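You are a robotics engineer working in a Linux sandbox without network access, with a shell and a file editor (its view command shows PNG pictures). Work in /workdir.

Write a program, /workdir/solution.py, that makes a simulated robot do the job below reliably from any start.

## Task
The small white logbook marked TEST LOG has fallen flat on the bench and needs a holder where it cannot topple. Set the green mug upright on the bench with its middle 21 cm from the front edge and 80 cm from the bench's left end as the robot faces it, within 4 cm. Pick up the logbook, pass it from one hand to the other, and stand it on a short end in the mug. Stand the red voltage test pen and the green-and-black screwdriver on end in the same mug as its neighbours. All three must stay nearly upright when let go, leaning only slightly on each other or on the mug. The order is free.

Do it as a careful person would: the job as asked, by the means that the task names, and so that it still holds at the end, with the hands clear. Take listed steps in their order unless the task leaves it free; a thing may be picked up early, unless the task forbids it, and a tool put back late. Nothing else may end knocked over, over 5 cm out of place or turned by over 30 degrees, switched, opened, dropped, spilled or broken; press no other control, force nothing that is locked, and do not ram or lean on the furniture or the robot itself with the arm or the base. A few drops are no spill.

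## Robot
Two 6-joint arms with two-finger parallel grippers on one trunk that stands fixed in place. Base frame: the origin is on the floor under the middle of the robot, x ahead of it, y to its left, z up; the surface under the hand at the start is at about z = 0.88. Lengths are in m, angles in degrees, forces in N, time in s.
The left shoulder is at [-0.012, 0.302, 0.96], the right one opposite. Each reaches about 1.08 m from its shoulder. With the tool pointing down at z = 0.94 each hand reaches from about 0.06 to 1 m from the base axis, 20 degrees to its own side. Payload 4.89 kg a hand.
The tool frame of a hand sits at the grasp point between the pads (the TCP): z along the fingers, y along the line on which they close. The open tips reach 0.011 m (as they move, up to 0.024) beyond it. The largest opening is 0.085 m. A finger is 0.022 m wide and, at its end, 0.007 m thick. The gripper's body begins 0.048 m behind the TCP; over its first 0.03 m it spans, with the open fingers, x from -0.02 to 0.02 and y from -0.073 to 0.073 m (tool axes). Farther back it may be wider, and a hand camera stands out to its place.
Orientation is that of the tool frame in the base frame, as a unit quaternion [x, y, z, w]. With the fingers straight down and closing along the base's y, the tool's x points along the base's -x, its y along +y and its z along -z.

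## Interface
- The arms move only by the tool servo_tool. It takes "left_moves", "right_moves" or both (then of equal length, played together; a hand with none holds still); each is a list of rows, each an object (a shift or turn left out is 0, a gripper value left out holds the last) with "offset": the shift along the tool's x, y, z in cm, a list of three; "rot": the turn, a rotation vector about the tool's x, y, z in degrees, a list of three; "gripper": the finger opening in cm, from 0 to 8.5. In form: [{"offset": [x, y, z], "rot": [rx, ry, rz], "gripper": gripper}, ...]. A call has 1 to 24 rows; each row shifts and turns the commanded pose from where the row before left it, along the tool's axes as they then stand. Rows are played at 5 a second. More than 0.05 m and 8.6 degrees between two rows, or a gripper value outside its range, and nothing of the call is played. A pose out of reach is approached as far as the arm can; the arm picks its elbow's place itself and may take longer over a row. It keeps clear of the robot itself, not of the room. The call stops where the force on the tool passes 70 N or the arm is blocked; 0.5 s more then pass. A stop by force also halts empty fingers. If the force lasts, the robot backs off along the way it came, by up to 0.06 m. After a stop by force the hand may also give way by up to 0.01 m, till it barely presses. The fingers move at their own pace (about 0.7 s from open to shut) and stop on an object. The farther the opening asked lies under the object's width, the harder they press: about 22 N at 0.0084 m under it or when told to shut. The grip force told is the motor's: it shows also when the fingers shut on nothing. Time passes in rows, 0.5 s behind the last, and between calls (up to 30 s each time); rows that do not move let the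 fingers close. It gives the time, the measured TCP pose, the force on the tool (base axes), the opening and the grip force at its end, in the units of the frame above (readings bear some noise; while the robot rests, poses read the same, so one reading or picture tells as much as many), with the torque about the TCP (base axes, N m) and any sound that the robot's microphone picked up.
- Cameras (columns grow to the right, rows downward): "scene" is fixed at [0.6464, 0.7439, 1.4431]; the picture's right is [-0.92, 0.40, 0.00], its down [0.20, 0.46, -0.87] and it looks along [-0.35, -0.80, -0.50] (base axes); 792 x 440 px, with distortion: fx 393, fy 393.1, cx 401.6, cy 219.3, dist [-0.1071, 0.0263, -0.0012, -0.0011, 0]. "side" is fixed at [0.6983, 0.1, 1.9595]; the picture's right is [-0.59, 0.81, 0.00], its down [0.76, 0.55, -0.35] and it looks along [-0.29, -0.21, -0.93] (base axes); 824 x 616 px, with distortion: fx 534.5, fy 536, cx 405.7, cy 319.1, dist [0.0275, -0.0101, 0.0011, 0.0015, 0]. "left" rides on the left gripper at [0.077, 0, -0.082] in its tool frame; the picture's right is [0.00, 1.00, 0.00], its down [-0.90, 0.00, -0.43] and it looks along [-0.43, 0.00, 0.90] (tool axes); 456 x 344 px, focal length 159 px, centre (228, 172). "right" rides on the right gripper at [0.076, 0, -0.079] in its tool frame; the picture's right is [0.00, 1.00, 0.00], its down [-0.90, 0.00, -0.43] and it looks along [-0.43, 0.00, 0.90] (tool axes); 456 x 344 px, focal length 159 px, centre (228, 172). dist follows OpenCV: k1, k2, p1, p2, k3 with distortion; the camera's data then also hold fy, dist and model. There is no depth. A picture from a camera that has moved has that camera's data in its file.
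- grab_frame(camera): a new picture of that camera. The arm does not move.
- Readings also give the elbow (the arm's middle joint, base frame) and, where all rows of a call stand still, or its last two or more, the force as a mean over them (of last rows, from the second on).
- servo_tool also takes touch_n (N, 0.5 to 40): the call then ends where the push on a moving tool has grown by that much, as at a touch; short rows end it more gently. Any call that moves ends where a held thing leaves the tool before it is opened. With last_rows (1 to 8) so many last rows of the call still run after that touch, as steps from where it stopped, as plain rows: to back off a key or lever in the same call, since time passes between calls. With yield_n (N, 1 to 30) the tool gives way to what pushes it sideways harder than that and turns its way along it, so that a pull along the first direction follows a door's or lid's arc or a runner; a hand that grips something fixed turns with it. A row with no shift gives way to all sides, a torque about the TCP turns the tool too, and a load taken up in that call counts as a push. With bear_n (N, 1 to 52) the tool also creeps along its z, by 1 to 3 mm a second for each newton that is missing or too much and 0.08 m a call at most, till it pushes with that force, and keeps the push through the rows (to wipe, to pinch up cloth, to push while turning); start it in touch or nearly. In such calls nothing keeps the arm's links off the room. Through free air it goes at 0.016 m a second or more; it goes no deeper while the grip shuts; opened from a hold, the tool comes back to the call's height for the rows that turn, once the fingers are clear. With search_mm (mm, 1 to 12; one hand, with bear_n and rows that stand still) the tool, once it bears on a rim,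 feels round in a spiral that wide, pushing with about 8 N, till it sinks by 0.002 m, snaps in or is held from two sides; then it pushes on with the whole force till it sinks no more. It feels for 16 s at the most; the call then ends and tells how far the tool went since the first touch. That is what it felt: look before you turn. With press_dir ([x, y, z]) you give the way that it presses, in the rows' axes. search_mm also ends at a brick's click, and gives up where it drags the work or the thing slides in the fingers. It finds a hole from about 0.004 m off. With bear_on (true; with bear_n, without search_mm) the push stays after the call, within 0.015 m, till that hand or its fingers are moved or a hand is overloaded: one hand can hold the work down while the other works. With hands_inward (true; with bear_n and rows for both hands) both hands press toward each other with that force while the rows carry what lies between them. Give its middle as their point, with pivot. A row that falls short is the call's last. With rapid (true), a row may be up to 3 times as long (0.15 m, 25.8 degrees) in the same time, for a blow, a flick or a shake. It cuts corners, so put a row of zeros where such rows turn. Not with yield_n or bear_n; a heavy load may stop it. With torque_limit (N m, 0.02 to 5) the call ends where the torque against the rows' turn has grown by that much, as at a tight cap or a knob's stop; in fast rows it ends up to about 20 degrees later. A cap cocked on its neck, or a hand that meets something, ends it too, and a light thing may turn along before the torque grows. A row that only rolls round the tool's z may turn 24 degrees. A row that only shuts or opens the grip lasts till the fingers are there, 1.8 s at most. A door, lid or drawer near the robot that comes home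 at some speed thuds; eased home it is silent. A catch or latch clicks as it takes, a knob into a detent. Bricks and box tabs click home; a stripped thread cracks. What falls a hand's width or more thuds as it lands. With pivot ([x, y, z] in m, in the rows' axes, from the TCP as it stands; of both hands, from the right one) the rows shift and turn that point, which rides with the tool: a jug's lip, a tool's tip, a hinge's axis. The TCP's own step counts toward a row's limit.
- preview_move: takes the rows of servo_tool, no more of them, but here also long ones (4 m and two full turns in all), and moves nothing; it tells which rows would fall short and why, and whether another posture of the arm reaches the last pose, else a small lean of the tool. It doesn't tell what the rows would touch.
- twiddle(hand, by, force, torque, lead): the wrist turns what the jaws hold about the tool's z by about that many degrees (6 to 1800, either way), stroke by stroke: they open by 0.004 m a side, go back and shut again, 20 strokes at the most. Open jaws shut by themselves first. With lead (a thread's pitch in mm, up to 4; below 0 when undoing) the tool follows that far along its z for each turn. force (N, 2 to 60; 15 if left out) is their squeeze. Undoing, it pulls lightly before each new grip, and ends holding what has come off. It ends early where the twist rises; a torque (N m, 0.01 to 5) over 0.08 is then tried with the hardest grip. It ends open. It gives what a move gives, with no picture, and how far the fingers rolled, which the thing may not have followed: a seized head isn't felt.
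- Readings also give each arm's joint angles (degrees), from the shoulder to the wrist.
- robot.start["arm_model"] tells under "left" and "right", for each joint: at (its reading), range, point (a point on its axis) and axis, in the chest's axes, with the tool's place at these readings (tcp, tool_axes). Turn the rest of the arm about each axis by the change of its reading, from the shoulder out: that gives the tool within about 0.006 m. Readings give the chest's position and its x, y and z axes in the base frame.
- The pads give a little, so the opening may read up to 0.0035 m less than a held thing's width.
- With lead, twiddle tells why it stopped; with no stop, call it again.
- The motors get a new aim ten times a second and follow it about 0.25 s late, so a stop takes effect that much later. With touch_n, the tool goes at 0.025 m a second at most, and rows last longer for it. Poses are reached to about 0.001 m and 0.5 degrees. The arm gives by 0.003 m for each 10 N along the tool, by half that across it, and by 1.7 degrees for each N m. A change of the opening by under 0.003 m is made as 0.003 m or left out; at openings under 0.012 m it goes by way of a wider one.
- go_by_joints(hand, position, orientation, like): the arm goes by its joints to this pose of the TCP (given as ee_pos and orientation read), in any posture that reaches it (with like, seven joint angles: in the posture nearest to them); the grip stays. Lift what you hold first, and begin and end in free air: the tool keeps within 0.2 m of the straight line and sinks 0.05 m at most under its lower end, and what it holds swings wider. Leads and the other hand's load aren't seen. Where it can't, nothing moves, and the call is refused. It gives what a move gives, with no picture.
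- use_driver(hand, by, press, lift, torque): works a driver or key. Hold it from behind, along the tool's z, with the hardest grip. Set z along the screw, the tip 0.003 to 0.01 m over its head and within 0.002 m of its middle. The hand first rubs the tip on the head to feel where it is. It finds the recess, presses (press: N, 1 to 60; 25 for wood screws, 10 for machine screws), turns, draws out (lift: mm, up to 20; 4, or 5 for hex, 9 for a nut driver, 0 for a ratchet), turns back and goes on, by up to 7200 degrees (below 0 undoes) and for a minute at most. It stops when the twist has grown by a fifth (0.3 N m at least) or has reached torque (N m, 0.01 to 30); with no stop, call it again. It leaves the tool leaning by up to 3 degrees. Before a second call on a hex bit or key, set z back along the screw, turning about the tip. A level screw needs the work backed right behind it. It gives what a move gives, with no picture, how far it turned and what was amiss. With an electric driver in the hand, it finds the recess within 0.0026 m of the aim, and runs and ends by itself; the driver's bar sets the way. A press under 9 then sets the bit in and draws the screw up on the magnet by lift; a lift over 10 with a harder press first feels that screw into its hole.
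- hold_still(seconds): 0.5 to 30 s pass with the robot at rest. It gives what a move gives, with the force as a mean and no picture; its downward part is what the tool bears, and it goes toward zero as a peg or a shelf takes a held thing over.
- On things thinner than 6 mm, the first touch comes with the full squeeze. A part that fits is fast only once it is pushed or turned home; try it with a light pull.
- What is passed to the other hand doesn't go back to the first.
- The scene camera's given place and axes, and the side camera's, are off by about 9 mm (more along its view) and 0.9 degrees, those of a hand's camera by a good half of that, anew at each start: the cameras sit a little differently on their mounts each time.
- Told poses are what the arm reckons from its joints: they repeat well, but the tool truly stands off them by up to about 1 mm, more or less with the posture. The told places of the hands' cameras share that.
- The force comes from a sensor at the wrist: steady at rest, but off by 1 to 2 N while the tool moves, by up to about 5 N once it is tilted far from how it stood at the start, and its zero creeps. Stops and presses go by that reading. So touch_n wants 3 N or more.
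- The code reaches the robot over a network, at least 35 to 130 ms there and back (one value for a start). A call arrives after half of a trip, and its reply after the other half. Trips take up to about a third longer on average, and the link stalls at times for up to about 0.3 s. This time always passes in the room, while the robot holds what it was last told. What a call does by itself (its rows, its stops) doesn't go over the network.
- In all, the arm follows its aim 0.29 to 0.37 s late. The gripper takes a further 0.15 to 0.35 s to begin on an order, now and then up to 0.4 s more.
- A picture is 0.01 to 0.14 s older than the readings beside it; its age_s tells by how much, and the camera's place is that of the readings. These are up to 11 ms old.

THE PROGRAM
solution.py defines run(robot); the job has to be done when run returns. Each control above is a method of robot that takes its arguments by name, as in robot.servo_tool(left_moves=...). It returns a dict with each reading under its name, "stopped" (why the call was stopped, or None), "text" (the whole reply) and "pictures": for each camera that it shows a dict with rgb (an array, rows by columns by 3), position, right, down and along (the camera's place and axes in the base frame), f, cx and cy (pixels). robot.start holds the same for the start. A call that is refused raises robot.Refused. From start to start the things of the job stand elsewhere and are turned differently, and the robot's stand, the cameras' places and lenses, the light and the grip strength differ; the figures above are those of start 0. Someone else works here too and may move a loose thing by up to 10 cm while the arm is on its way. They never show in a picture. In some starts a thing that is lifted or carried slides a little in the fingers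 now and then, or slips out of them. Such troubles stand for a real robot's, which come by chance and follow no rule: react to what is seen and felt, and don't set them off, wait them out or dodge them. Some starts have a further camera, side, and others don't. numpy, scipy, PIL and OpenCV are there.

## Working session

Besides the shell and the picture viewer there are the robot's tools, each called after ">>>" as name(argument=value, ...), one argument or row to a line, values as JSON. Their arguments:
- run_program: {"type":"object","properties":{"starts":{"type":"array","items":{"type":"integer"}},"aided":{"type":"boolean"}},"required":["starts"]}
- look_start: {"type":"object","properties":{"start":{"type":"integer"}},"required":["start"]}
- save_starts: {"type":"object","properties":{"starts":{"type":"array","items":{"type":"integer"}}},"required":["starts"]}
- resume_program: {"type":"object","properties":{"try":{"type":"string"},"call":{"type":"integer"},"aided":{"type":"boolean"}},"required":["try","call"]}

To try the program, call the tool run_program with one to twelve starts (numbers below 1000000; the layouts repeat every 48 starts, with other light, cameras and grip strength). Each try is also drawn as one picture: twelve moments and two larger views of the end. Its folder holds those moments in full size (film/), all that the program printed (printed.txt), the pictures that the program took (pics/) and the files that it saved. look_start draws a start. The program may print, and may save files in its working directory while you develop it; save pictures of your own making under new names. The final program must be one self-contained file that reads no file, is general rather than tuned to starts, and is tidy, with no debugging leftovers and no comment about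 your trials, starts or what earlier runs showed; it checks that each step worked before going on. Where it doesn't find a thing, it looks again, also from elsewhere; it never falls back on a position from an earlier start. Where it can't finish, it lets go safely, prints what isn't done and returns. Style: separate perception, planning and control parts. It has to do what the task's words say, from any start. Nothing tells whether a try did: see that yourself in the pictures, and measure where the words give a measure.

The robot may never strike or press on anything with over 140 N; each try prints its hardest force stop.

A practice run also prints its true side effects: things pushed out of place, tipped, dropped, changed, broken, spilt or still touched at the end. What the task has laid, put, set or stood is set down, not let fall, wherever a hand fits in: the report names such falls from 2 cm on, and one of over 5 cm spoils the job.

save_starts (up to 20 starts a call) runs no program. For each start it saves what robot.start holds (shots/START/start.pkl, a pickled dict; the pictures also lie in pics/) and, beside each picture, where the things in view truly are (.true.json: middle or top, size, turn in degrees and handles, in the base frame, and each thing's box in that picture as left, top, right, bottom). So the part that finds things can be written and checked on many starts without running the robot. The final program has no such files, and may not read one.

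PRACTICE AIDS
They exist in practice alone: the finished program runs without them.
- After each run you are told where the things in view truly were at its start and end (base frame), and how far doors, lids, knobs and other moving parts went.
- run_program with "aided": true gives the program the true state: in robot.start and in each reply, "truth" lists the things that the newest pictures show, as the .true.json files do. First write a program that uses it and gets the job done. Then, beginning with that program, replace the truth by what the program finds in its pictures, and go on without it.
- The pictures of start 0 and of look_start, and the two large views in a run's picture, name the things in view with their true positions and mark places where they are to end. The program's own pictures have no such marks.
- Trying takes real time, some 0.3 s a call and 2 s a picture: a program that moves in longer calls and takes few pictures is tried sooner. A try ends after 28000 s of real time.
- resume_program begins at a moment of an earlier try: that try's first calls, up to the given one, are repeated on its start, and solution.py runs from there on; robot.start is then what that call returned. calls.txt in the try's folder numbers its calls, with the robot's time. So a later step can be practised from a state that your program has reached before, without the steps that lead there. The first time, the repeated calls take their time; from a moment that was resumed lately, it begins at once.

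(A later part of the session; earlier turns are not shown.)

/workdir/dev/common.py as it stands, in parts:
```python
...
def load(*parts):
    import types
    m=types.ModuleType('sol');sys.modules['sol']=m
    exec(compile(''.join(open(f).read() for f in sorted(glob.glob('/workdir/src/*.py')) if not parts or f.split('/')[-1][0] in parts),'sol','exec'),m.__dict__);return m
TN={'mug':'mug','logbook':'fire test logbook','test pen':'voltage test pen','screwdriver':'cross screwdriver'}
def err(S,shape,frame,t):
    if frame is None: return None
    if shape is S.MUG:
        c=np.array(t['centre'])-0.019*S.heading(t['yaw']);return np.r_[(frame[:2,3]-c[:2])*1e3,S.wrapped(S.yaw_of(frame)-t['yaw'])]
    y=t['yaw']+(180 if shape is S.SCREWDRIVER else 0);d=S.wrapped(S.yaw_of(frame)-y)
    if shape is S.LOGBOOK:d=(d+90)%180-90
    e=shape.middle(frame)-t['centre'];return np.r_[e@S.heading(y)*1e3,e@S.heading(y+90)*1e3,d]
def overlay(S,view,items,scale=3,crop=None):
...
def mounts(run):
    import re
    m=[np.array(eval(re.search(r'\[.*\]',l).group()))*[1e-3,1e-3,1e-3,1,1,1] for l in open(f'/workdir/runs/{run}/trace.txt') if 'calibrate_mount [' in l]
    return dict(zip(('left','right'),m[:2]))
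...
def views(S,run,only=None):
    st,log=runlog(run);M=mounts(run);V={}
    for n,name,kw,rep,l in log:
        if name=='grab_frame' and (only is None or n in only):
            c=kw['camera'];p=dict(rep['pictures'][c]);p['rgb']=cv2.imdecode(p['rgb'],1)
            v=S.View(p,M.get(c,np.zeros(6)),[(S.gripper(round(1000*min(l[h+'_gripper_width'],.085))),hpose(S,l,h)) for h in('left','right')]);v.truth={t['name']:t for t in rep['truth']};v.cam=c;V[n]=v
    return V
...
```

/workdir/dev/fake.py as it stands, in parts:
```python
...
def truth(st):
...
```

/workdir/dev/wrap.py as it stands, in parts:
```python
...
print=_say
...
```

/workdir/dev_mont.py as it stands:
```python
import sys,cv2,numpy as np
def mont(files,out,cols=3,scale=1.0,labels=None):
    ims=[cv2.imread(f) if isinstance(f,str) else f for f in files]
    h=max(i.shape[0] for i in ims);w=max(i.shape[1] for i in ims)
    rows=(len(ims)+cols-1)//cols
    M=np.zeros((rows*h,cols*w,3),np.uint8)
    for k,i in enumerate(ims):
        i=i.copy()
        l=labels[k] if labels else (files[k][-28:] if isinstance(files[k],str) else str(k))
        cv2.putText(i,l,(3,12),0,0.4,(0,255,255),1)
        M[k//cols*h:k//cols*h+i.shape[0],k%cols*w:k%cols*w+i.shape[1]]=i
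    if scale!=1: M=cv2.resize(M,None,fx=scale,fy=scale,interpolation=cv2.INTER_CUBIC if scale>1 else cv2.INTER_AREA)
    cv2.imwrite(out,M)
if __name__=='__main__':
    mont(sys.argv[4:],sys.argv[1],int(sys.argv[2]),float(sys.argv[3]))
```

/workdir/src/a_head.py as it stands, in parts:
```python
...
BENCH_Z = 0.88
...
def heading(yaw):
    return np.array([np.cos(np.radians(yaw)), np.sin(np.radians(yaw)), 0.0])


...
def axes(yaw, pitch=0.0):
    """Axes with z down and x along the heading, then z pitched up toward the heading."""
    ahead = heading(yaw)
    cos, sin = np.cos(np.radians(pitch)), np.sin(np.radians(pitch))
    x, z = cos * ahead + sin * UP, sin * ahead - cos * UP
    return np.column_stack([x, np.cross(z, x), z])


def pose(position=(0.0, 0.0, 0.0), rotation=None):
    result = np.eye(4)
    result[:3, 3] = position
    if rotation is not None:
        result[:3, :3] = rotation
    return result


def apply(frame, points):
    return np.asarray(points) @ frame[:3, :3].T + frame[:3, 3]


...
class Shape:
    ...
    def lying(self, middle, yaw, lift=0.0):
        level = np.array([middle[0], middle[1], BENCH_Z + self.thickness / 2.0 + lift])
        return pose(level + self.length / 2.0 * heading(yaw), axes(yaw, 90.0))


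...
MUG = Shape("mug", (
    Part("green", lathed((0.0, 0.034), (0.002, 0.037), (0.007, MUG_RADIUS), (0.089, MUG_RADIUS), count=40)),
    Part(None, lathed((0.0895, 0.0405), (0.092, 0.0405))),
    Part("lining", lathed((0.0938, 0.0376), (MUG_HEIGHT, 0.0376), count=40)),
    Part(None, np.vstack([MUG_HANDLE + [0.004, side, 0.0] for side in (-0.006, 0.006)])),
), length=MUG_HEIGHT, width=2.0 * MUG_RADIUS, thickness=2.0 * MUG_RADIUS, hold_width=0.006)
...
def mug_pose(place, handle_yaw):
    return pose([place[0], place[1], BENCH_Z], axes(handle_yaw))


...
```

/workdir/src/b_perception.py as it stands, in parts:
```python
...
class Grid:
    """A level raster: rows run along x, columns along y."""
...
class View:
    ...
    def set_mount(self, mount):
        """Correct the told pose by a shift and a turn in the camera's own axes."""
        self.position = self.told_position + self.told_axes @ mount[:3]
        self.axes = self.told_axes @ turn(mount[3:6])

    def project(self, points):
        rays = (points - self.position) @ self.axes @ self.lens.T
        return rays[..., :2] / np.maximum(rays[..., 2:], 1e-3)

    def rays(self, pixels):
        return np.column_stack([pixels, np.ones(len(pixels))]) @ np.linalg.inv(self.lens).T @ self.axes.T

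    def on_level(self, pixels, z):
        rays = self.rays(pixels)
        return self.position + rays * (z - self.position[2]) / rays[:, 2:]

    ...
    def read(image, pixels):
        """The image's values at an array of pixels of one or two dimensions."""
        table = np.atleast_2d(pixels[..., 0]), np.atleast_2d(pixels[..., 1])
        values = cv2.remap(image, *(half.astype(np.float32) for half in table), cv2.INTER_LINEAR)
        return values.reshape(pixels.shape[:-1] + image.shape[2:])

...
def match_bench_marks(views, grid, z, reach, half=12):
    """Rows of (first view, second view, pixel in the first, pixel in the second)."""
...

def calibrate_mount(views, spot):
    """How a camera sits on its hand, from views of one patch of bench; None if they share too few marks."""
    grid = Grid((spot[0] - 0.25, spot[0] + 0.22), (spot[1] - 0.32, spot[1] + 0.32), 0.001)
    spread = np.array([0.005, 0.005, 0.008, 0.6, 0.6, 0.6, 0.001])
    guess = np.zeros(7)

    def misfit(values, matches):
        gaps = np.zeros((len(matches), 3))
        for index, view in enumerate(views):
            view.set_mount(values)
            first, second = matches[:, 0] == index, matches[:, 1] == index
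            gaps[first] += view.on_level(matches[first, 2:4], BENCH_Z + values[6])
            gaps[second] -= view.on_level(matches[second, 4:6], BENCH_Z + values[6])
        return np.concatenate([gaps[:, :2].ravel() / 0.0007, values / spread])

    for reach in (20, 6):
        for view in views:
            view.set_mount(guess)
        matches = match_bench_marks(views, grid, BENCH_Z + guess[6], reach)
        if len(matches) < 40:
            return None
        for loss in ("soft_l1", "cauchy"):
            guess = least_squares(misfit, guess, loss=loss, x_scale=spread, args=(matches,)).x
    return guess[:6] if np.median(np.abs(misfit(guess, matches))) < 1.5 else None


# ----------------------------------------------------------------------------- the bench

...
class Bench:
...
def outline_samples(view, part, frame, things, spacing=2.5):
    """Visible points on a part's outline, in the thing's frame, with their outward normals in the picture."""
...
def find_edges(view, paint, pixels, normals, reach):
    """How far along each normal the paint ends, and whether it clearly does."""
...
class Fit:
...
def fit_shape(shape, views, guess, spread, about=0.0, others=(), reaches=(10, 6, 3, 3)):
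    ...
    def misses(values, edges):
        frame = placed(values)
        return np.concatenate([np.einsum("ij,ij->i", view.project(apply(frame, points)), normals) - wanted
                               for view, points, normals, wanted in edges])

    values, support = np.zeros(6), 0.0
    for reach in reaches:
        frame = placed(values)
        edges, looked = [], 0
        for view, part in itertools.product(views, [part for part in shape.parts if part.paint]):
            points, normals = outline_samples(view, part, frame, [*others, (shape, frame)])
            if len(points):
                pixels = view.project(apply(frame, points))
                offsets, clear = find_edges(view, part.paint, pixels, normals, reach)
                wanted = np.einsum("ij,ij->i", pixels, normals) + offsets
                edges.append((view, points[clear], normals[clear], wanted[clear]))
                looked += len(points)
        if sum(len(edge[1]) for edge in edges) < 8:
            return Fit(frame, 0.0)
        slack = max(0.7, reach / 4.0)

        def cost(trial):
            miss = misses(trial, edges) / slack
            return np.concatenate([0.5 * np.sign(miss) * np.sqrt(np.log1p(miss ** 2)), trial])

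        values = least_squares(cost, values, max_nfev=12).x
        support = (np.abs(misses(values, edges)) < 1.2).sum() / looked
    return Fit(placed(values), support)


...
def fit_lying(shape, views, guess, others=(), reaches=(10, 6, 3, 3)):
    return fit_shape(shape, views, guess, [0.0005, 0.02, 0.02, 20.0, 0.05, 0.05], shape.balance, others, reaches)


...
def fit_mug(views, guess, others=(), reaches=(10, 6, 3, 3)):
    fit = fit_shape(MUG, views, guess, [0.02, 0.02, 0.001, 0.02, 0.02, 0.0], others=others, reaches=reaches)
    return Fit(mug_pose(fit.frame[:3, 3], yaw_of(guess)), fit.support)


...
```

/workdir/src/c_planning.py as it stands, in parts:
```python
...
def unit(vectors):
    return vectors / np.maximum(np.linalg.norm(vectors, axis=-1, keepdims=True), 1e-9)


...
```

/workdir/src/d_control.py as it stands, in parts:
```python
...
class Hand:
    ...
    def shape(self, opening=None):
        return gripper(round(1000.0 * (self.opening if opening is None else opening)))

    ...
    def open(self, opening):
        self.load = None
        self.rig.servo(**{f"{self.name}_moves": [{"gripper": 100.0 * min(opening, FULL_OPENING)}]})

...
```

View /workdir/v/a.png

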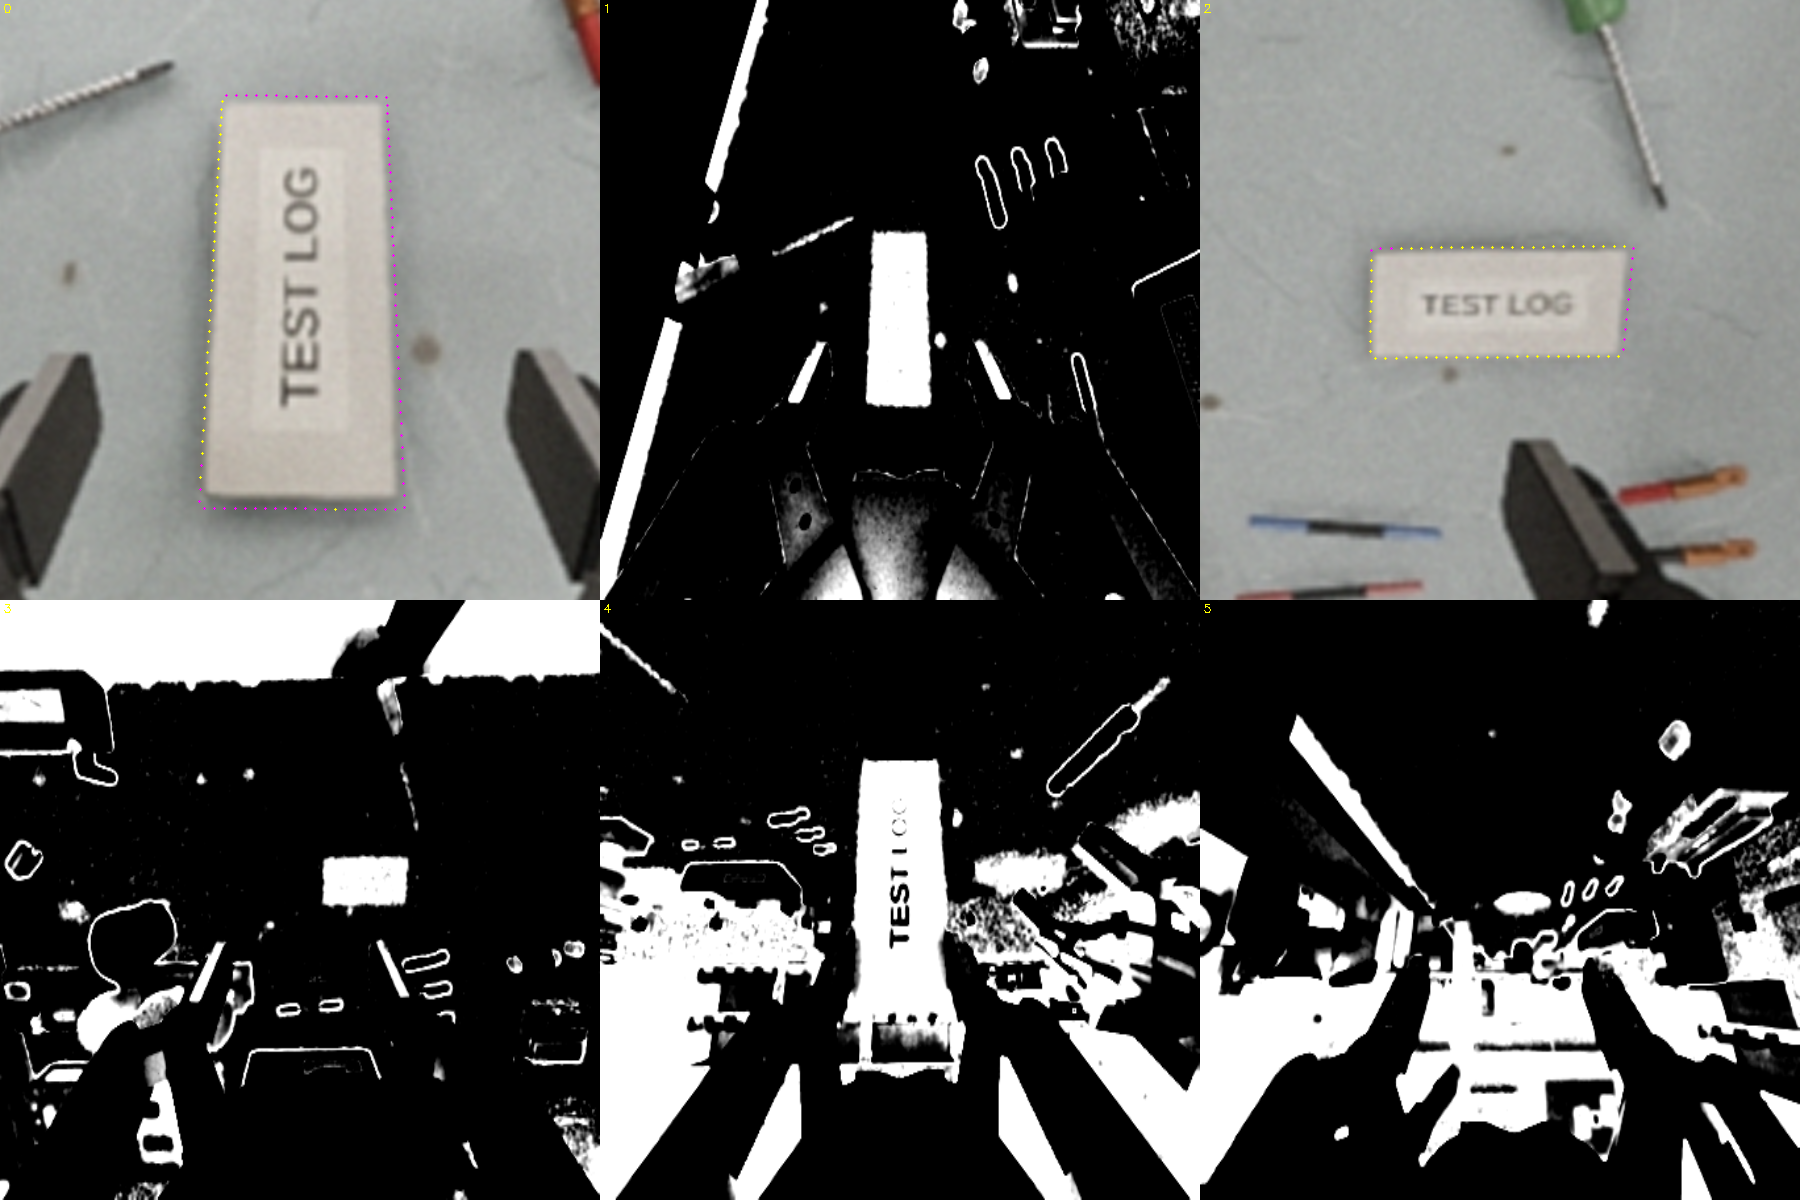

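```bash
cd /workdir && cat >> dev/common.py <<'E'
def true_frames(S,v):
    out={}
    for sh in (S.MUG,*S.LONG_THINGS):
        t=v.truth.get(TN[sh.name])
        if t is None: continue
        if sh is S.MUG:
            if abs(t['centre'][2]-0.9275)<0.003 and t.get('tilt',0)<2: out[sh]=S.mug_pose(np.array(t['centre'])-0.019*S.heading(t['yaw']),t['yaw'])
        elif t['centre'][2]<0.9 and t.get('tilt',0)<10: out[sh]=sh.lying(t['centre'],t['yaw']+(180 if sh is S.SCREWDRIVER else 0))
    return out
def true_mount(S,V,m0,with_f=False,shapes=None):
    from scipy.optimize import least_squares
    x=np.r_[m0,0.];L0=[v.lens.copy() for v in V]
    def setx(x):
        for v,l in zip(V,L0):
            v.set_mount(x[:6]);v.lens=l.copy()
            if with_f: v.lens[0,0]*=1+x[6];v.lens[1,1]*=1+x[6]
    for reach in (5,3,3):
        setx(x);E=[]
        for v in V:
            T=true_frames(S,v)
            for sh,f in T.items():
                if shapes and sh not in shapes: continue
                for part in sh.parts:
                    if not part.paint: continue
                    pts,n=S.outline_samples(v,part,f,list(T.items()))
                    if not len(pts):continue
                    P=S.apply(f,pts);px=v.project(P);off,ok=S.find_edges(v,part.paint,px,n,reach)
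                    E.append((v,P[ok],n[ok],(np.einsum('ij,ij->i',px,n)+off)[ok]))
        def res(x):
            setx(x);return np.r_[np.concatenate([np.einsum('ij,ij->i',v.project(P),n)-w for v,P,n,w in E]),x[6]]
        r=least_squares(res,x,loss='cauchy',f_scale=.5,x_scale=[1e-3]*3+[.1]*3+[.003]);x=r.x
    setx(x);return x,np.median(np.abs(r.fun)),len(r.fun)
E
cat > dev/t1.py <<'E'
from common import *
S=load()
for run in ('007_start0','007_start1'):
    V=views(S,run);M=mounts(run)
    for c in ('left','right'):
        vs=[v for v in V.values() if v.cam==c]
        print(run,c,'est',M[c]*[1e3,1e3,1e3,1,1,1],vs[0].lens[0])
        for wf in (0,1):
            x,med,n=true_mount(S,vs,M[c],wf);print('   true',x*[1e3,1e3,1e3,1,1,1,100],round(med,2),n)
E
timeout 500 python3 dev/t1.py
```

```text
007_start0 left est [-4.2 -0.1 -0.4  0.3  0.2 -0.1] [158.7   0.  227.5]
   true [-3.86  0.59  1.12  0.43  0.14 -0.1   0.  ] 0.65 2692
   true [-3.58  0.5  -0.14  0.42  0.08 -0.11  0.55] 0.66 2695
007_start0 right est [-0.8  2.2 -7.9 -0.5  0.1  0.4] [158.7   0.  227.5]
   true [  0.31   1.01 -15.7   -0.67  -0.18   0.66   0.  ] 0.64 4049
   true [  0.28   0.89 -15.52  -0.69  -0.17   0.65  -0.06] 0.65 4034
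007_start1 left est [-4.7  0.3  2.4  0.4 -0.2 -0.1] [158.7   0.  227.5]
   true [-4.38  2.06  2.64  0.86 -0.19 -0.08  0.  ] 0.63 3483
   true [-4.39  2.15  2.24  0.88 -0.19 -0.08  0.18] 0.63 3479
007_start1 right est [ 0.1 -1.1  3.4 -0.4 -0.2 -0.1] [158.7   0.  227.5]
   true [ 0.04  0.67  2.43 -0.16 -0.15 -0.08  0.  ] 0.62 3209
   true [ 0.64 -0.26  4.   -0.37 -0.27 -0.09 -0.86] 0.62 3201
```

```bash
cd /workdir && cat > dev/t1.py <<'E'
from common import *
S=load()
for run,c,ks,spot,tm in (('007_start0','right',[29,31,33,36,38],(.47,-.17),[0.31,1.01,-15.7,-0.67,-0.18,0.66]),('007_start0','left',[11,13,15,18,20],(.47,.17),[-3.86,0.59,1.12,0.43,0.14,-0.1])):
    V=views(S,run);vs=[V[k] for k in ks if k in V] if c=='right' else [v for v in V.values() if v.cam=='left'][4:9]
    tm=np.array(tm)*[1e-3,1e-3,1e-3,1,1,1]
    grid=S.Grid((spot[0]-.25,spot[0]+.22),(spot[1]-.32,spot[1]+.32),.001)
    for name,m,reach in (('zero',np.zeros(6),20),('est',mounts(run)[c],6),('true',tm,6),('true',tm,20)):
        for v in vs:v.set_mount(m)
        M=S.match_bench_marks(vs,grid,.88,reach)
        def gaps(m,z=.88):
            for v in vs:v.set_mount(m)
            return np.array([vs[int(r[0])].on_level(r[None,2:4],z)[0]-vs[int(r[1])].on_level(r[None,4:6],z)[0] for r in M])[:,:2]*1e3
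        print(c,name,len(M),'med gap est',np.median(np.linalg.norm(gaps(mounts(run)[c]),axis=1)).round(2),'true',np.median(np.linalg.norm(gaps(tm),axis=1)).round(2),np.bincount(M[:,0].astype(int)))
    # signed residuals
    vs=[v for v in V.values() if v.cam==c]
    import collections;D=collections.defaultdict(list)
    for v in vs:
        v.set_mount(tm);T=true_frames(S,v)
        for sh,f in T.items():
            for i,part in enumerate(sh.parts):
                if not part.paint: continue
                pts,n=S.outline_samples(v,part,f,list(T.items()))
                if not len(pts):continue
                P=S.apply(f,pts);px=v.project(P);off,ok=S.find_edges(v,part.paint,px,n,3)
                d=np.linalg.norm(P-v.position,axis=1)
                for o,k,dd,p in zip(off,ok,d,P):
                    key=(sh.name,i,'near' if dd<.25 else 'far', 'low' if p[2]<.884 else 'hi')
                    D[key].append(o if k else np.nan)
    for k in sorted(D):
        a=np.array(D[k]);print(k,len(a),'found %.2f'%np.isfinite(a).mean(),np.nanpercentile(a,[10,25,50,75,90]))
E
timeout 500 python3 dev/t1.py 2>&1 | grep -v Warn
```

```text
  return _nanquantile_unchecked(
right zero 122 med gap est 1.62 true 2.06 [26 30 14 28 24]
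right est 122 med gap est 1.58 true 1.87 [22 31 14 30 25]
right true 126 med gap est 1.63 true 1.89 [20 32 16 32 26]
right true 124 med gap est 1.77 true 2.03 [19 31 18 31 25]
('logbook', 0, 'far', 'hi') 361 found 0.99 [-0.67 -0.47 -0.31 -0.09  0.09]
('logbook', 0, 'far', 'low') 433 found 0.97 [-2.21 -1.31 -0.56 -0.09  0.19]
('logbook', 0, 'near', 'hi') 511 found 0.98 [-1.29 -0.97 -0.64 -0.19  0.05]
('mug', 0, 'far', 'hi') 492 found 0.85 [-1.7  -1.36 -0.91 -0.28  0.25]
('mug', 0, 'far', 'low') 214 found 1.00 [-0.67 -0.44 -0.16  0.04  0.4 ]
('mug', 0, 'near', 'hi') 70 found 0.87 [-1.53 -0.96 -0.53 -0.21 -0.  ]
('mug', 2, 'far', 'hi') 300 found 0.78 [-1.47 -1.19  0.08  0.66  0.99]
('mug', 2, 'near', 'hi') 237 found 0.89 [-1.99 -1.09  0.48  1.06  1.74]
('screwdriver', 0, 'far', 'hi') 304 found 0.68 [0.12 0.7  1.14 1.61 2.1 ]
('screwdriver', 0, 'far', 'low') 1 found 0.00 [nan nan nan nan nan]
('screwdriver', 0, 'near', 'hi') 11 found 1.00 [-0.84 -0.77 -0.37  0.12  0.29]
('screwdriver', 1, 'far', 'hi') 737 found 0.82 [-0.47 -0.05  0.41  0.81  1.21]
('screwdriver', 1, 'near', 'hi') 35 found 0.46 [-0.48 -0.34  0.27  0.78  1.26]
('screwdriver', 1, 'near', 'low') 3 found 0.33 [1.68 1.68 1.68 1.68 1.68]
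('screwdriver', 2, 'far', 'hi') 373 found 0.97 [-1.23 -0.42  0.04  0.85  1.45]
('screwdriver', 2, 'near', 'hi') 42 found 0.88 [-1.51 -1.13  0.    1.94  2.48]
('test pen', 0, 'far', 'hi') 214 found 0.91 [-1.27 -0.97 -0.58 -0.3  -0.08]
('test pen', 0, 'far', 'low') 197 found 0.97 [-1.56 -1.41 -1.14 -0.78 -0.57]
left zero 302 med gap est 0.74 true 0.81 [69 58 70 56 49]
left est 286 med gap est 0.7 true 0.73 [64 58 67 45 52]
left true 299 med gap est 0.66 true 0.71 [62 65 66 56 50]
left true 307 med gap est 0.68 true 0.76 [69 61 69 60 48]
('logbook', 0, 'far', 'hi') 565 found 0.99 [-0.55 -0.35 -0.1   0.07  0.31]
('logbook', 0, 'far', 'low') 295 found 0.98 [-2.05 -1.67 -1.18 -0.67  0.09]
('logbook', 0, 'near', 'hi') 305 found 0.99 [-1.22 -0.85 -0.42 -0.11  0.15]
('mug', 0, 'far', 'hi') 351 found 0.96 [-1.96 -1.63 -1.06 -0.73 -0.38]
('mug', 0, 'far', 'low') 120 found 1.00 [-2.04 -1.77 -1.41 -1.18 -1.  ]
('mug', 0, 'near', 'hi') 17 found 1.00 [-0.25 -0.18 -0.07  0.09  0.19]
('mug', 0, 'near', 'low') 19 found 0.95 [-2.53 -2.17 -1.99 -1.7  -1.64]
('mug', 2, 'far', 'hi') 242 found 0.86 [-1.57 -0.3   0.34  1.08  1.99]
('mug', 2, 'near', 'hi') 49 found 0.22 [-1.82 -1.68 -1.61 -1.36 -1.12]
('screwdriver', 0, 'far', 'hi') 5 found 0.40 [-1.1  -1.07 -1.03 -0.99 -0.96]
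('screwdriver', 0, 'far', 'low') 1 found 0.00 [nan nan nan nan nan]
('screwdriver', 1, 'far', 'hi') 54 found 0.46 [-0.64 -0.06  0.19  0.45  0.51]
('screwdriver', 1, 'far', 'low') 6 found 0.67 [-0.36 -0.32 -0.25 -0.17 -0.12]
('screwdriver', 2, 'far', 'hi') 79 found 0.99 [-0.33  0.08  0.58  0.99  1.36]
('screwdriver', 2, 'far', 'low') 1 found 1.00 [0.59 0.59 0.59 0.59 0.59]
('test pen', 0, 'far', 'hi') 391 found 0.94 [-0.97 -0.59 -0.28  0.01  0.26]
('test pen', 0, 'far', 'low') 309 found 0.99 [-1.45 -1.32 -1.16 -1.01 -0.72]
('test pen', 0, 'near', 'hi') 30 found 1.00 [-1.56 -0.52  0.54  0.7   0.79]
('test pen', 0, 'near', 'low') 16 found 1.00 [-2.39 -2.34 -2.15 -2.08 -2.03]
```

```bash
cd /workdir && python3 - <<'E'
import pickle
for s in range(0,40,3):
    st=pickle.load(open(f'shots/{s}/start.pkl','rb'));print(s,[(c,round(p['f'],1),p['cx'],p['cy'],'dist' in p,p['rgb'].shape[:2]) for c,p in st['pictures'].items() if c in('left','right')])
E
cat > dev/t1.py <<'E'
from common import *
from scipy.optimize import least_squares
S=load()
for run,c in (('007_start0','right'),('007_start0','left'),('007_start1','right'),('007_start1','left')):
    V=views(S,run);vs=[v for v in V.values() if v.cam==c];vs=vs[:8] if c=='right' else vs[1:9];m=mounts(run)[c]
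    s=1 if c=='left' else -1
    grid=S.Grid((.28,.8),(s*.3-.42,s*.3+.42),.001)
    M=S.match_bench_marks(vs,grid,.88,8);L=vs[0].lens
    def gaps(x,per=False):
        g=np.zeros((len(M),3))
        for i,v in enumerate(vs):
            v.set_mount(x[:6]+(x[9+6*i:15+6*i] if per else 0))
            for col,sg in((0,1),(1,-1)):
                k=M[:,col]==i;p=(M[k,2+2*col:4+2*col]-L[:2,2])/L[0,0];p=p*(1+x[7]+x[8]*(p**2).sum(1,keepdims=True))
                g[k]+=sg*v.on_level(p*L[0,0]+L[:2,2],.88+x[6])
        return g[:,:2]*1e3
    print(run,c,len(M),'est',m*[1e3,1e3,1e3,1,1,1])
    for name,sp,per in (('plain',[.005,.005,.01,.6,.6,.6,.0005,1e-6,1e-6],0),('f',[.005,.005,.01,.6,.6,.6,.0005,.02,1e-6],0),('k1',[.005,.005,.01,.6,.6,.6,.0005,.02,.03],0),('per',[.005,.005,.01,.6,.6,.6,.0005,1e-6,1e-6],1),('per k1',[.005,.005,.01,.6,.6,.6,.0005,.02,.03],1)):
        sp=np.r_[sp,np.tile([.0006]*3+[.06]*3,len(vs))] if per else np.array(sp)
        def res(u):
            g=gaps(u*sp,per).ravel()/.7;return np.r_[np.sign(g)*np.sqrt(np.log1p(g*g)),u]
        u=np.zeros(len(sp));u[:6]=m/sp[:6]
        x=least_squares(res,u,max_nfev=30).x*sp
        print('  ',name,x[:9]*[1e3,1e3,1e3,1,1,1,1e3,100,100],np.median(np.linalg.norm(gaps(x,per),axis=1)).round(2))
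E
timeout 500 python3 dev/t1.py 2>&1 | grep -v Warn
```

```text
0 [('right', 158.7, 228.0, 172.0, False, (344, 456)), ('left', 158.7, 228.0, 172.0, False, (344, 456))]
3 [('right', 158.7, 228.0, 172.0, False, (344, 456)), ('left', 158.7, 228.0, 172.0, False, (344, 456))]
6 [('right', 158.7, 228.0, 172.0, False, (344, 456)), ('left', 158.7, 228.0, 172.0, False, (344, 456))]
9 [('right', 158.7, 228.0, 172.0, False, (344, 456)), ('left', 158.7, 228.0, 172.0, False, (344, 456))]
12 [('right', 158.7, 228.0, 172.0, False, (344, 456)), ('left', 158.7, 228.0, 172.0, False, (344, 456))]
15 [('right', 158.7, 228.0, 172.0, False, (344, 456)), ('left', 158.7, 228.0, 172.0, False, (344, 456))]
18 [('right', 158.7, 228.0, 172.0, False, (344, 456)), ('left', 158.7, 228.0, 172.0, False, (344, 456))]
21 [('right', 158.7, 228.0, 172.0, False, (344, 456)), ('left', 158.7, 228.0, 172.0, False, (344, 456))]
24 [('right', 158.7, 228.0, 172.0, False, (344, 456)), ('left', 158.7, 228.0, 172.0, False, (344, 456))]
27 [('right', 158.7, 228.0, 172.0, False, (344, 456)), ('left', 158.7, 228.0, 172.0, False, (344, 456))]
30 [('right', 158.7, 228.0, 172.0, False, (344, 456)), ('left', 158.7, 228.0, 172.0, False, (344, 456))]
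33 [('right', 158.7, 228.0, 172.0, False, (344, 456)), ('left', 158.7, 228.0, 172.0, False, (344, 456))]
36 [('right', 158.7, 228.0, 172.0, False, (344, 456)), ('left', 158.7, 228.0, 172.0, False, (344, 456))]
39 [('right', 158.7, 228.0, 172.0, False, (344, 456)), ('left', 158.7, 228.0, 172.0, False, (344, 456))]
007_start0 right 342 est [-0.8  2.2 -7.9 -0.5  0.1  0.4]
   plain [  1.76   1.74 -14.28  -0.47  -0.3    0.59  -1.2   -0.    -0.  ] 0.97
   f [  1.77   1.75 -14.41  -0.47  -0.3    0.58  -1.21  -0.04  -0.  ] 0.96
   k1 [  1.77   1.74 -14.57  -0.47  -0.31   0.58  -1.22  -0.07  -0.02] 0.97
   per [  1.28   1.66 -14.74  -0.43  -0.28   0.6   -0.17  -0.    -0.  ] 0.91
   per k1 [  1.35   1.69 -14.8   -0.43  -0.29   0.61  -0.17  -0.    -0.05] 0.91
007_start0 left 774 est [-4.2 -0.1 -0.4  0.3  0.2 -0.1]
   plain [-3.69  0.11  0.33  0.33  0.15 -0.07  1.33 -0.   -0.  ] 0.67
   f [-3.58  0.12 -0.69  0.33  0.13 -0.07  1.24 -0.35 -0.  ] 0.65
   k1 [-3.54  0.13 -0.77  0.33  0.13 -0.07  1.23 -0.35 -0.03] 0.65
   per [-4.1  -0.16  1.58  0.3   0.19 -0.09  0.27 -0.   -0.  ] 0.5
   per k1 [-4.09 -0.16  1.39  0.3   0.19 -0.09  0.28 -0.07 -0.03] 0.5
007_start1 right 875 est [ 0.1 -1.1  3.4 -0.4 -0.2 -0.1]
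   plain [ 0.49 -0.47  3.02 -0.26 -0.25 -0.01 -1.75  0.   -0.  ] 0.52
   f [ 0.56 -0.53  4.18 -0.26 -0.26 -0.   -1.6   0.4  -0.  ] 0.52
   k1 [ 0.56 -0.53  4.16 -0.26 -0.26 -0.   -1.61  0.4  -0.01] 0.52
   per [ 0.55 -0.93  1.93 -0.36 -0.25 -0.   -0.23 -0.    0.  ] 0.39
   per k1 [ 0.52 -0.95  1.99 -0.37 -0.25 -0.01 -0.23  0.04  0.03] 0.39
007_start1 left 479 est [-4.7  0.3  2.4  0.4 -0.2 -0.1]
   plain [-4.13  0.76  2.51  0.54 -0.3   0.04  1.44 -0.   -0.  ] 0.54
   f [-4.05  0.8   1.34  0.55 -0.32  0.04  1.29 -0.4  -0.  ] 0.54
   k1 [-4.02  0.8   1.28  0.55 -0.32  0.03  1.27 -0.41 -0.02] 0.53
   per [-4.3   0.56  3.67  0.51 -0.28  0.05  0.27  0.    0.  ] 0.44
   per k1 [-4.31  0.55  3.92  0.51 -0.27  0.05  0.27  0.08  0.02] 0.44
```

```bash
cd /workdir && python3 - <<'E'
import re
p='src/b_perception.py';s=open(p).read()
a=s.index('def calibrate_mount');b=s.index('# ----------------------------------------------------------------------------- the bench')
s=s[:a]+'''def tamed(misses):
    """Residuals whose squares grow only slowly, so that stray ones do not drag a fit."""
    return np.sign(misses) * np.sqrt(np.log1p(misses ** 2))


def calibrate_mount(views, spot):
    """How a camera sits on its hand, from views of the bench about a spot; None if they share too few marks."""
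    grid = Grid((spot[0] - 0.25, spot[0] + 0.27), (spot[1] - 0.45, spot[1] + 0.45), 0.001)
    spread = np.array([0.005, 0.005, 0.01, 0.6, 0.6, 0.6, 0.0007])      # shift, turn and the bench's height

    def misses(values, matches):
        mount, level = values[:6] * spread[:6], BENCH_Z + values[6] * spread[6]
        gaps, distances = np.zeros((len(matches), 3)), np.zeros(len(matches))
        for index, view in enumerate(views):
            view.set_mount(mount)
            for end, sign in enumerate((1.0, -1.0)):
                rows = matches[:, end] == index
                marks = view.on_level(matches[rows, 2 + 2 * end:4 + 2 * end], level)
                gaps[rows] += sign * marks
                distances[rows] += np.linalg.norm(marks - view.position, axis=1)
        return (gaps[:, :2] / (0.001 * distances[:, None])).ravel()

    values = np.zeros(7)
    for reach in (24, 10, 6):
        for view in views:
            view.set_mount(values[:6] * spread[:6])
        matches = match_bench_marks(views, grid, BENCH_Z + values[6] * spread[6], reach)
        if len(matches) < 100:
            return None
        slack = reach / 6.0
        values = least_squares(lambda trial: np.append(tamed(misses(trial, matches) / slack), trial), values).x
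    return values[:6] * spread[:6] if np.median(np.abs(misses(values, matches))) < 1.5 else None


'''+s[b:]
s=s.replace('''        def cost(trial):
            miss = misses(trial, edges) / slack
            return np.concatenate([0.5 * np.sign(miss) * np.sqrt(np.log1p(miss ** 2)), trial])

        values = least_squares(cost, values, max_nfev=12).x
        support = (np.abs(misses(values, edges)) < 1.2).sum() / looked
''','''        values = least_squares(lambda trial: np.append(0.5 * tamed(misses(trial, edges) / slack), trial),
                               values, max_nfev=12).x
        support = (np.abs(misses(values, edges)) < 1.0).sum() / looked
''')
s=s.replace('''        slack = max(0.7, reach / 4.0)

''','''        slack = max(0.5, reach / 6.0)
''')
s=s.replace('''        return np.concatenate([np.einsum("ij,ij->i", view.project(apply(frame, points)), normals) - wanted
                               for view, points, normals, wanted in edges])
''','''        return np.concatenate([(np.einsum("ij,ij->i", view.project(apply(frame, points)), normals) - wanted) / leeway
                               for view, points, normals, wanted, leeway in edges])
''')
s=s.replace('''                pixels = view.project(apply(frame, points))
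                offsets, clear = find_edges(view, part.paint, pixels, normals, reach)
                wanted = np.einsum("ij,ij->i", pixels, normals) + offsets
                edges.append((view, points[clear], normals[clear], wanted[clear]))
''','''                outline = apply(frame, points)
                pixels, leeway = view.project(outline), view.leeway(outline.mean(axis=0))
                offsets, clear = find_edges(view, part.paint, pixels, normals, max(reach, round(1.5 * leeway)))
                wanted = np.einsum("ij,ij->i", pixels, normals) + offsets
                edges.append((view, points[clear], normals[clear], wanted[clear], leeway))
''')
s=s.replace('''    def rays(self, pixels):
''','''    def leeway(self, point):
        """By how many pixels an edge at a point may be off, through blur and the errors of the camera's pose."""
        return 1.0 + 0.0012 * self.lens[0, 0] / max(np.linalg.norm(point - self.position), 0.05)

    def rays(self, pixels):
''')
open(p,'w').write(s)
E
cat > dev/t1.py <<'E'
from common import *
S=load()
for run,c in (('007_start0','right'),('007_start0','left'),('007_start1','right'),('007_start1','left')):
    V=views(S,run);vs=[v for v in V.values() if v.cam==c];vs=vs[:8] if c=='right' else vs[:9];m=mounts(run)[c]
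    s=1 if c=='left' else -1;t0=time.time()
    m=S.calibrate_mount(vs,(.51,s*.28));print(run,c,m*[1e3,1e3,1e3,1,1,1],time.time()-t0)
    b=S.Bench(np.array([.3,.8,.88]),0.)
    for k,v in V.items():
        if v.cam!=c: continue
        v.set_mount(m);o=[]
        for sh,f in true_frames(S,v).items():
            fit=S.fit_mug([v],f) if sh is S.MUG else S.fit_lying(sh,[v],f)
            o.append(f"{sh.name[:3]} {fit.support:.2f} {np.linalg.norm(err(S,sh,fit.frame,v.truth[TN[sh.name]])[:2]):.1f}")
        if k>36 or c=='left' and k>20:print('  ',k,' | '.join(o))
E
timeout 500 python3 dev/t1.py 2>&1 | grep -v Warn
```

```text
007_start0 right [  1.58   1.76 -14.51  -0.47  -0.27   0.6 ] 1.096498727798462
   38 mug 0.63 1.3 | log 0.90 1.0 | tes 0.00 0.0 | scr 0.83 1.6
   40 mug 0.82 2.5 | log 0.00 0.0 | tes 0.00 0.0 | scr 0.74 1.4
   43 mug 0.95 1.9 | log 0.00 0.0 | tes 0.00 0.0 | scr 0.54 3.0
   51 mug 0.93 0.1 | log 0.84 0.5 | tes 1.00 2.7 | scr 0.75 1.8
   62 mug 0.00 0.0 | tes 0.86 1.6 | scr 0.00 0.0
   72 mug 0.39 0.9 | tes 0.87 1.5 | scr 0.00 0.0
   82 mug 0.97 1.7 | log 0.99 1.2 | tes 0.00 0.0 | scr 0.68 1.7
   90 mug 0.90 1.5 | log 0.99 0.4 | tes 0.00 0.0 | scr 0.90 1.1
   92 mug 0.75 1.0 | log 0.90 2.0 | tes 0.78 0.8 | scr 0.83 2.0
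   94 mug 0.97 1.6 | log 1.00 1.1 | tes 0.00 0.0 | scr 0.70 2.1
   102 mug 0.85 1.6 | log 0.00 0.0 | tes 0.80 4.1 | scr 0.00 0.0
   110 mug 0.93 1.3 | log 1.00 0.3 | tes 0.00 0.0 | scr 0.89 1.5
   112 mug 0.83 1.1 | log 0.92 2.2 | tes 0.68 1.4 | scr 0.83 2.0
   114 mug 0.97 1.5 | log 0.99 1.0 | tes 0.00 0.0 | scr 0.69 1.9
   117 mug 0.00 0.0 | log 0.97 1.2 | tes 0.00 0.0 | scr 0.60 3.0
007_start0 left [-3.68  0.2   0.31  0.34  0.15 -0.06] 1.7248969078063965
   54 mug 0.85 4.8 | log 1.00 0.2 | tes 0.00 0.0 | scr 0.00 0.0
   57 mug 1.00 6.1 | log 0.98 0.2 | tes 0.00 0.0 | scr 0.00 0.0
   63 mug 1.00 5.5 | tes 1.00 0.9 | scr 0.00 0.0
   73 mug 0.87 5.9 | tes 0.00 0.0 | scr 0.59 6.9
   85 mug 1.00 4.0 | log 0.00 0.0 | tes 1.00 0.4 | scr 0.00 0.0
   87 mug 0.84 1.9 | log 0.98 1.6 | tes 0.94 2.4 | scr 0.71 2.5
   97 mug 0.92 4.1 | log 0.00 0.0 | tes 0.98 0.8 | scr 0.00 0.0
   99 mug 0.86 2.3 | log 0.98 1.7 | tes 0.93 2.9 | scr 0.78 2.9
   105 mug 0.84 4.3 | log 0.00 0.0 | tes 0.95 0.7 | scr 0.00 0.0
   107 mug 0.82 2.5 | log 0.96 2.5 | tes 0.91 2.4 | scr 0.69 1.4
007_start1 right [ 0.49 -0.62  3.05 -0.28 -0.25 -0.02] 1.6520090103149414
   38 mug 0.98 1.5 | log 0.71 3.7 | tes 0.00 0.0 | scr 0.85 3.0
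   40 mug 0.90 0.6 | log 0.00 0.0 | tes 0.84 3.7 | scr 0.71 3.5
   43 mug 0.84 0.9 | log 0.00 0.0 | tes 0.80 5.6 | scr 0.58 11.2
   46 mug 0.90 0.7 | log 0.00 0.0 | tes 0.00 0.0 | scr 0.60 13.0
   49 mug 0.88 1.3 | log 0.00 0.0 | tes 0.00 0.0 | scr 0.00 0.0
   57 mug 0.89 2.3 | log 0.00 0.9 | tes 0.94 2.2 | scr 0.80 2.8
   68 mug 1.00 2.7 | tes 0.82 1.7 | scr 0.00 0.0
   78 mug 0.39 1.3 | tes 0.90 0.9 | scr 0.00 0.0
   91 mug 0.84 0.7 | tes 0.94 0.7 | scr 0.00 0.0
   117 mug 0.78 1.8 | scr 0.75 3.2
   130 mug 0.77 1.7 | scr 0.77 3.2
   142 mug 0.74 1.8
   155 mug 0.68 1.9
007_start1 left [-4.16  0.63  2.46  0.52 -0.3   0.03] 1.794191837310791
   60 mug 0.86 4.3 | log 0.98 0.6 | tes 0.89 2.7 | scr 0.82 2.9
   63 mug 1.00 6.1 | log 0.99 0.5 | tes 1.00 6.5 | scr 0.00 0.0
   69 mug 0.91 3.5 | tes 0.95 4.8 | scr 0.72 3.1
   79 mug 0.89 3.9 | tes 0.75 0.7 | scr 0.76 3.0
   92 mug 0.68 4.3 | tes 0.75 0.5 | scr 0.79 3.1
   96 mug 0.00 0.0 | tes 1.00 0.8 | scr 0.00 0.0
   99 mug 0.00 0.0 | tes 1.00 1.2 | scr 0.00 0.0
   108 mug 0.00 0.0 | tes 1.00 0.4 | scr 0.59 2.6
   111 mug 0.00 0.0 | tes 1.00 0.6 | scr 0.00 0.0
   116 mug 0.72 4.7 | scr 0.00 0.0
   129 mug 0.64 2.2 | scr 0.00 0.0
   133 mug 0.62 1.5 | scr 0.90 2.1
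   136 mug 0.94 2.3 | scr 0.75 1.7
   141 mug 0.59 1.7
   154 mug 0.63 2.4
```

```bash
cd /workdir && cat >> dev/common.py <<'E'
def recal(S,V):
    for c,s in(('left',1),('right',-1)):
        vs=[v for v in V.values() if v.cam==c];m=S.calibrate_mount(vs[:8] if c=='right' else vs[:9],(.51,s*.28))
        for v in vs:v.set_mount(m)
    return V
E
cat > dev/t1.py <<'E'
from common import *
S=load()
V=recal(S,views(S,'007_start0'));V1=recal(S,views(S,'007_start1'))
ims=[]
for v in (V[54],V[73],V[85],V[51],V[40],V[82],V1[60],V1[79]):
    f=true_frames(S,v)[S.MUG];print(v.truth['mug'])
    ims.append(overlay(S,v,[(S.MUG,f)],5,480))
mont(ims,'v/a.png',4)
E
timeout 500 python3 dev/t1.py 2>&1 | grep -v Warn | cut -c1-250 | sed -n '1p;7p'
```

```text
{'name': 'mug', 'centre': [0.576, 0.04, 0.927], 'size': [0.116, 0.078, 0.095], 'yaw': -44.0, 'tilt': 0, 'foot_top_z': [0.88, 0.975], 'handles': [[0.615, 0.003, 0.935]]}
{'name': 'mug', 'centre': [0.596, 0.05, 0.927], 'size': [0.116, 0.078, 0.095], 'yaw': -172.0, 'tilt': 0, 'foot_top_z': [0.88, 0.975], 'handles': [[0.542, 0.042, 0.935]]}
```

View /workdir/v/a.png

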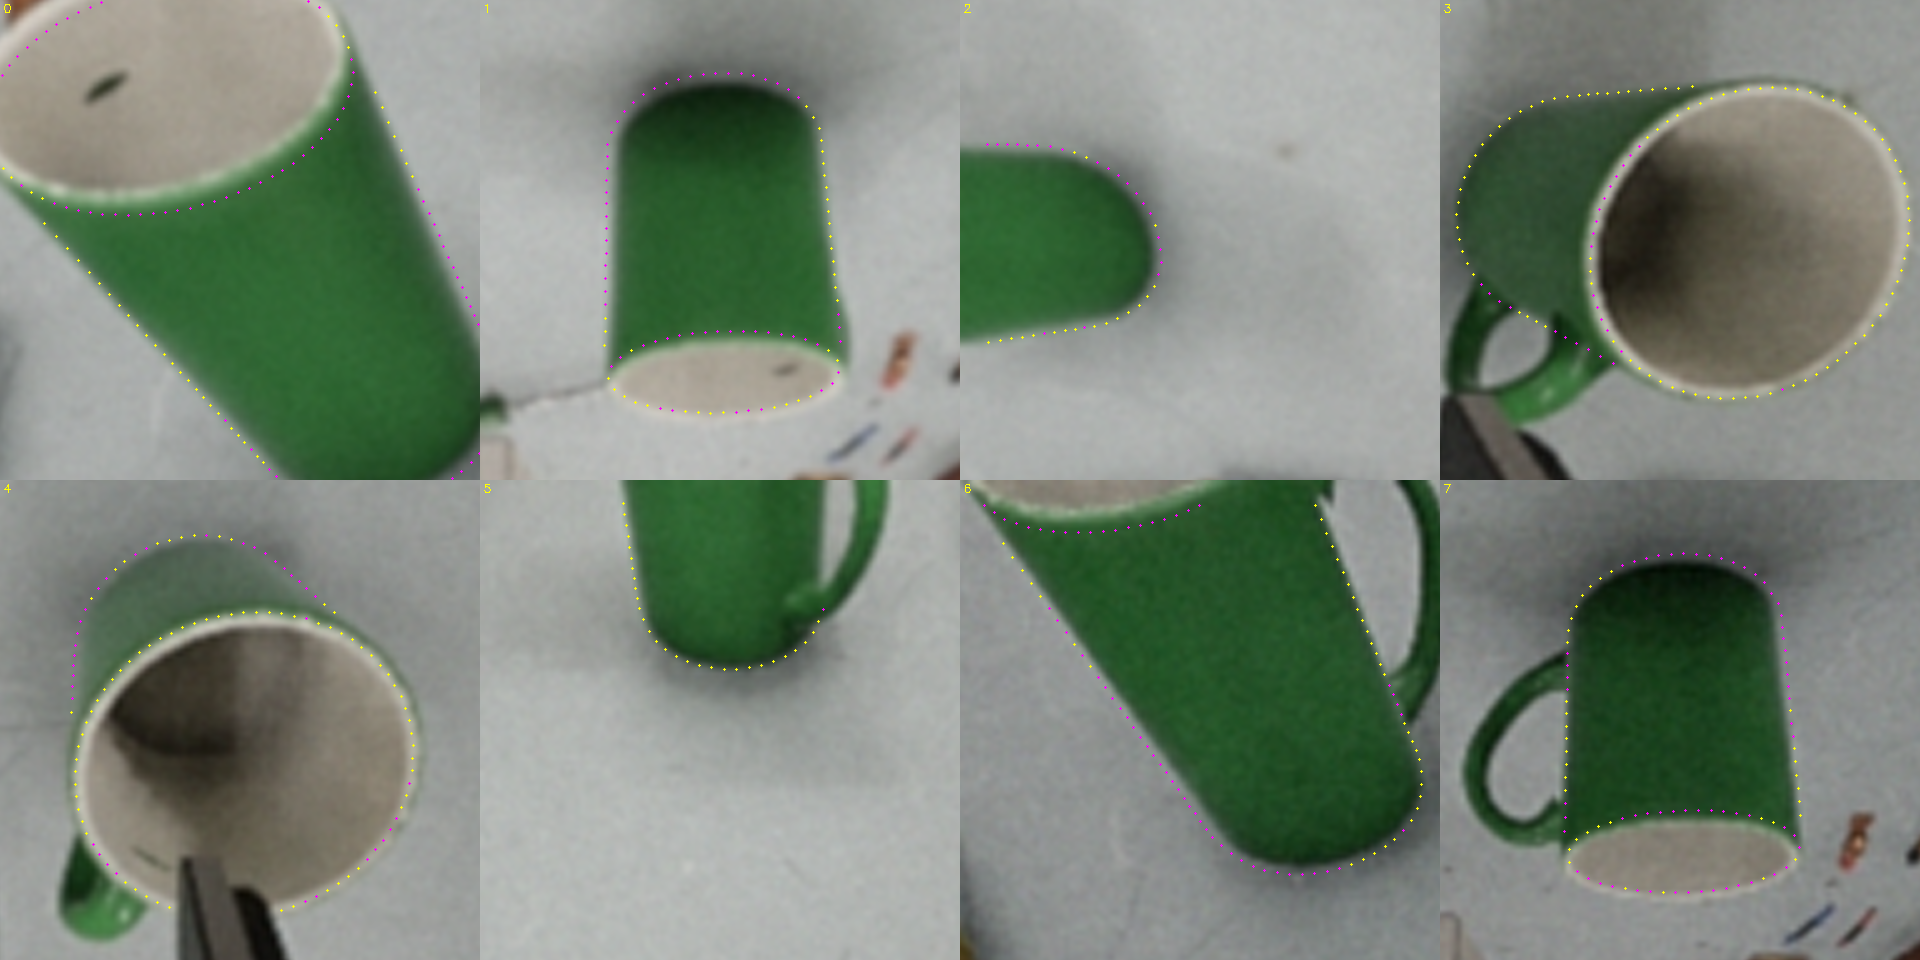

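```bash
cd /workdir && cat > dev/t1.py <<'E'
from common import *
from scipy.optimize import minimize
S=load()
VV=list(recal(S,views(S,'007_start0')).values())+list(recal(S,views(S,'007_start1')).values())
VV=[(v,true_frames(S,v)[S.MUG]) for v in VV if S.MUG in true_frames(S,v)]
# residual in mm by height class
import collections
D=collections.defaultdict(list)
for v,f in VV:
    for i in (0,2):
        part=S.MUG.parts[i];pts,n=S.outline_samples(v,part,f,[(S.MUG,f)])
        if not len(pts):continue
        P=S.apply(f,pts);px=v.project(P);off,ok=S.find_edges(v,part.paint,px,n,5)
        depth=(P-v.position)@v.axes[:,2]
        # px per mm along the normal for radial and vertical moves
        rad=S.unit((P-f[:3,3])*[1,1,0]);jr=np.einsum('ij,ij->i',v.project(P+rad*1e-3)-px,n);jz=np.einsum('ij,ij->i',v.project(P+[0,0,1e-3])-px,n)
        for o,k,a,b,p in zip(off,ok,jr,jz,P):
            if k and np.linalg.norm(p-v.position)<.33:
                h=p[2]-.88;cl='lin' if i else 'foot' if h<.0075 else 'low' if h<.04 else 'high' if h<.085 else 'top'
                D[cl,v.cam].append((o,a,b));D[cl,'all'].append((o,a,b))
from scipy.optimize import least_squares
for k in sorted(D):
    a=np.array(D[k])
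    r=least_squares(lambda x:np.r_[a[:,1]*x[0]+a[:,2]*x[1]-a[:,0],.1*x],[0,0],loss='cauchy',f_scale=.5)
    print(k,len(a),'dr,dz mm',r.x,'med',np.median(np.abs(r.fun)).round(2))
E
timeout 500 python3 dev/t1.py 2>&1 | grep -v Warn
```

```text
('foot', 'all') 816 dr,dz mm [-0.3   2.12] med 0.71
('foot', 'left') 330 dr,dz mm [-0.89  1.99] med 0.37
('foot', 'right') 486 dr,dz mm [-0.95 -2.4 ] med 0.6
('high', 'all') 518 dr,dz mm [-0.53  0.  ] med 0.52
('high', 'left') 276 dr,dz mm [-0.53  0.  ] med 0.35
('high', 'right') 242 dr,dz mm [-0.53  0.  ] med 0.66
('lin', 'all') 1817 dr,dz mm [-0.12  0.05] med 0.85
('lin', 'left') 477 dr,dz mm [0.57 3.19] med 0.7
('lin', 'right') 1340 dr,dz mm [-0.13 -0.23] med 0.74
('low', 'all') 462 dr,dz mm [-1.64  0.  ] med 0.43
('low', 'left') 236 dr,dz mm [-1.64  0.  ] med 0.36
('low', 'right') 226 dr,dz mm [-1.63  0.  ] med 0.55
('top', 'all') 3 dr,dz mm [0.49 0.  ] med 0.05
('top', 'left') 2 dr,dz mm [0.58 0.  ] med 0.09
('top', 'right') 1 dr,dz mm [0.4 0. ] med 0.0
```

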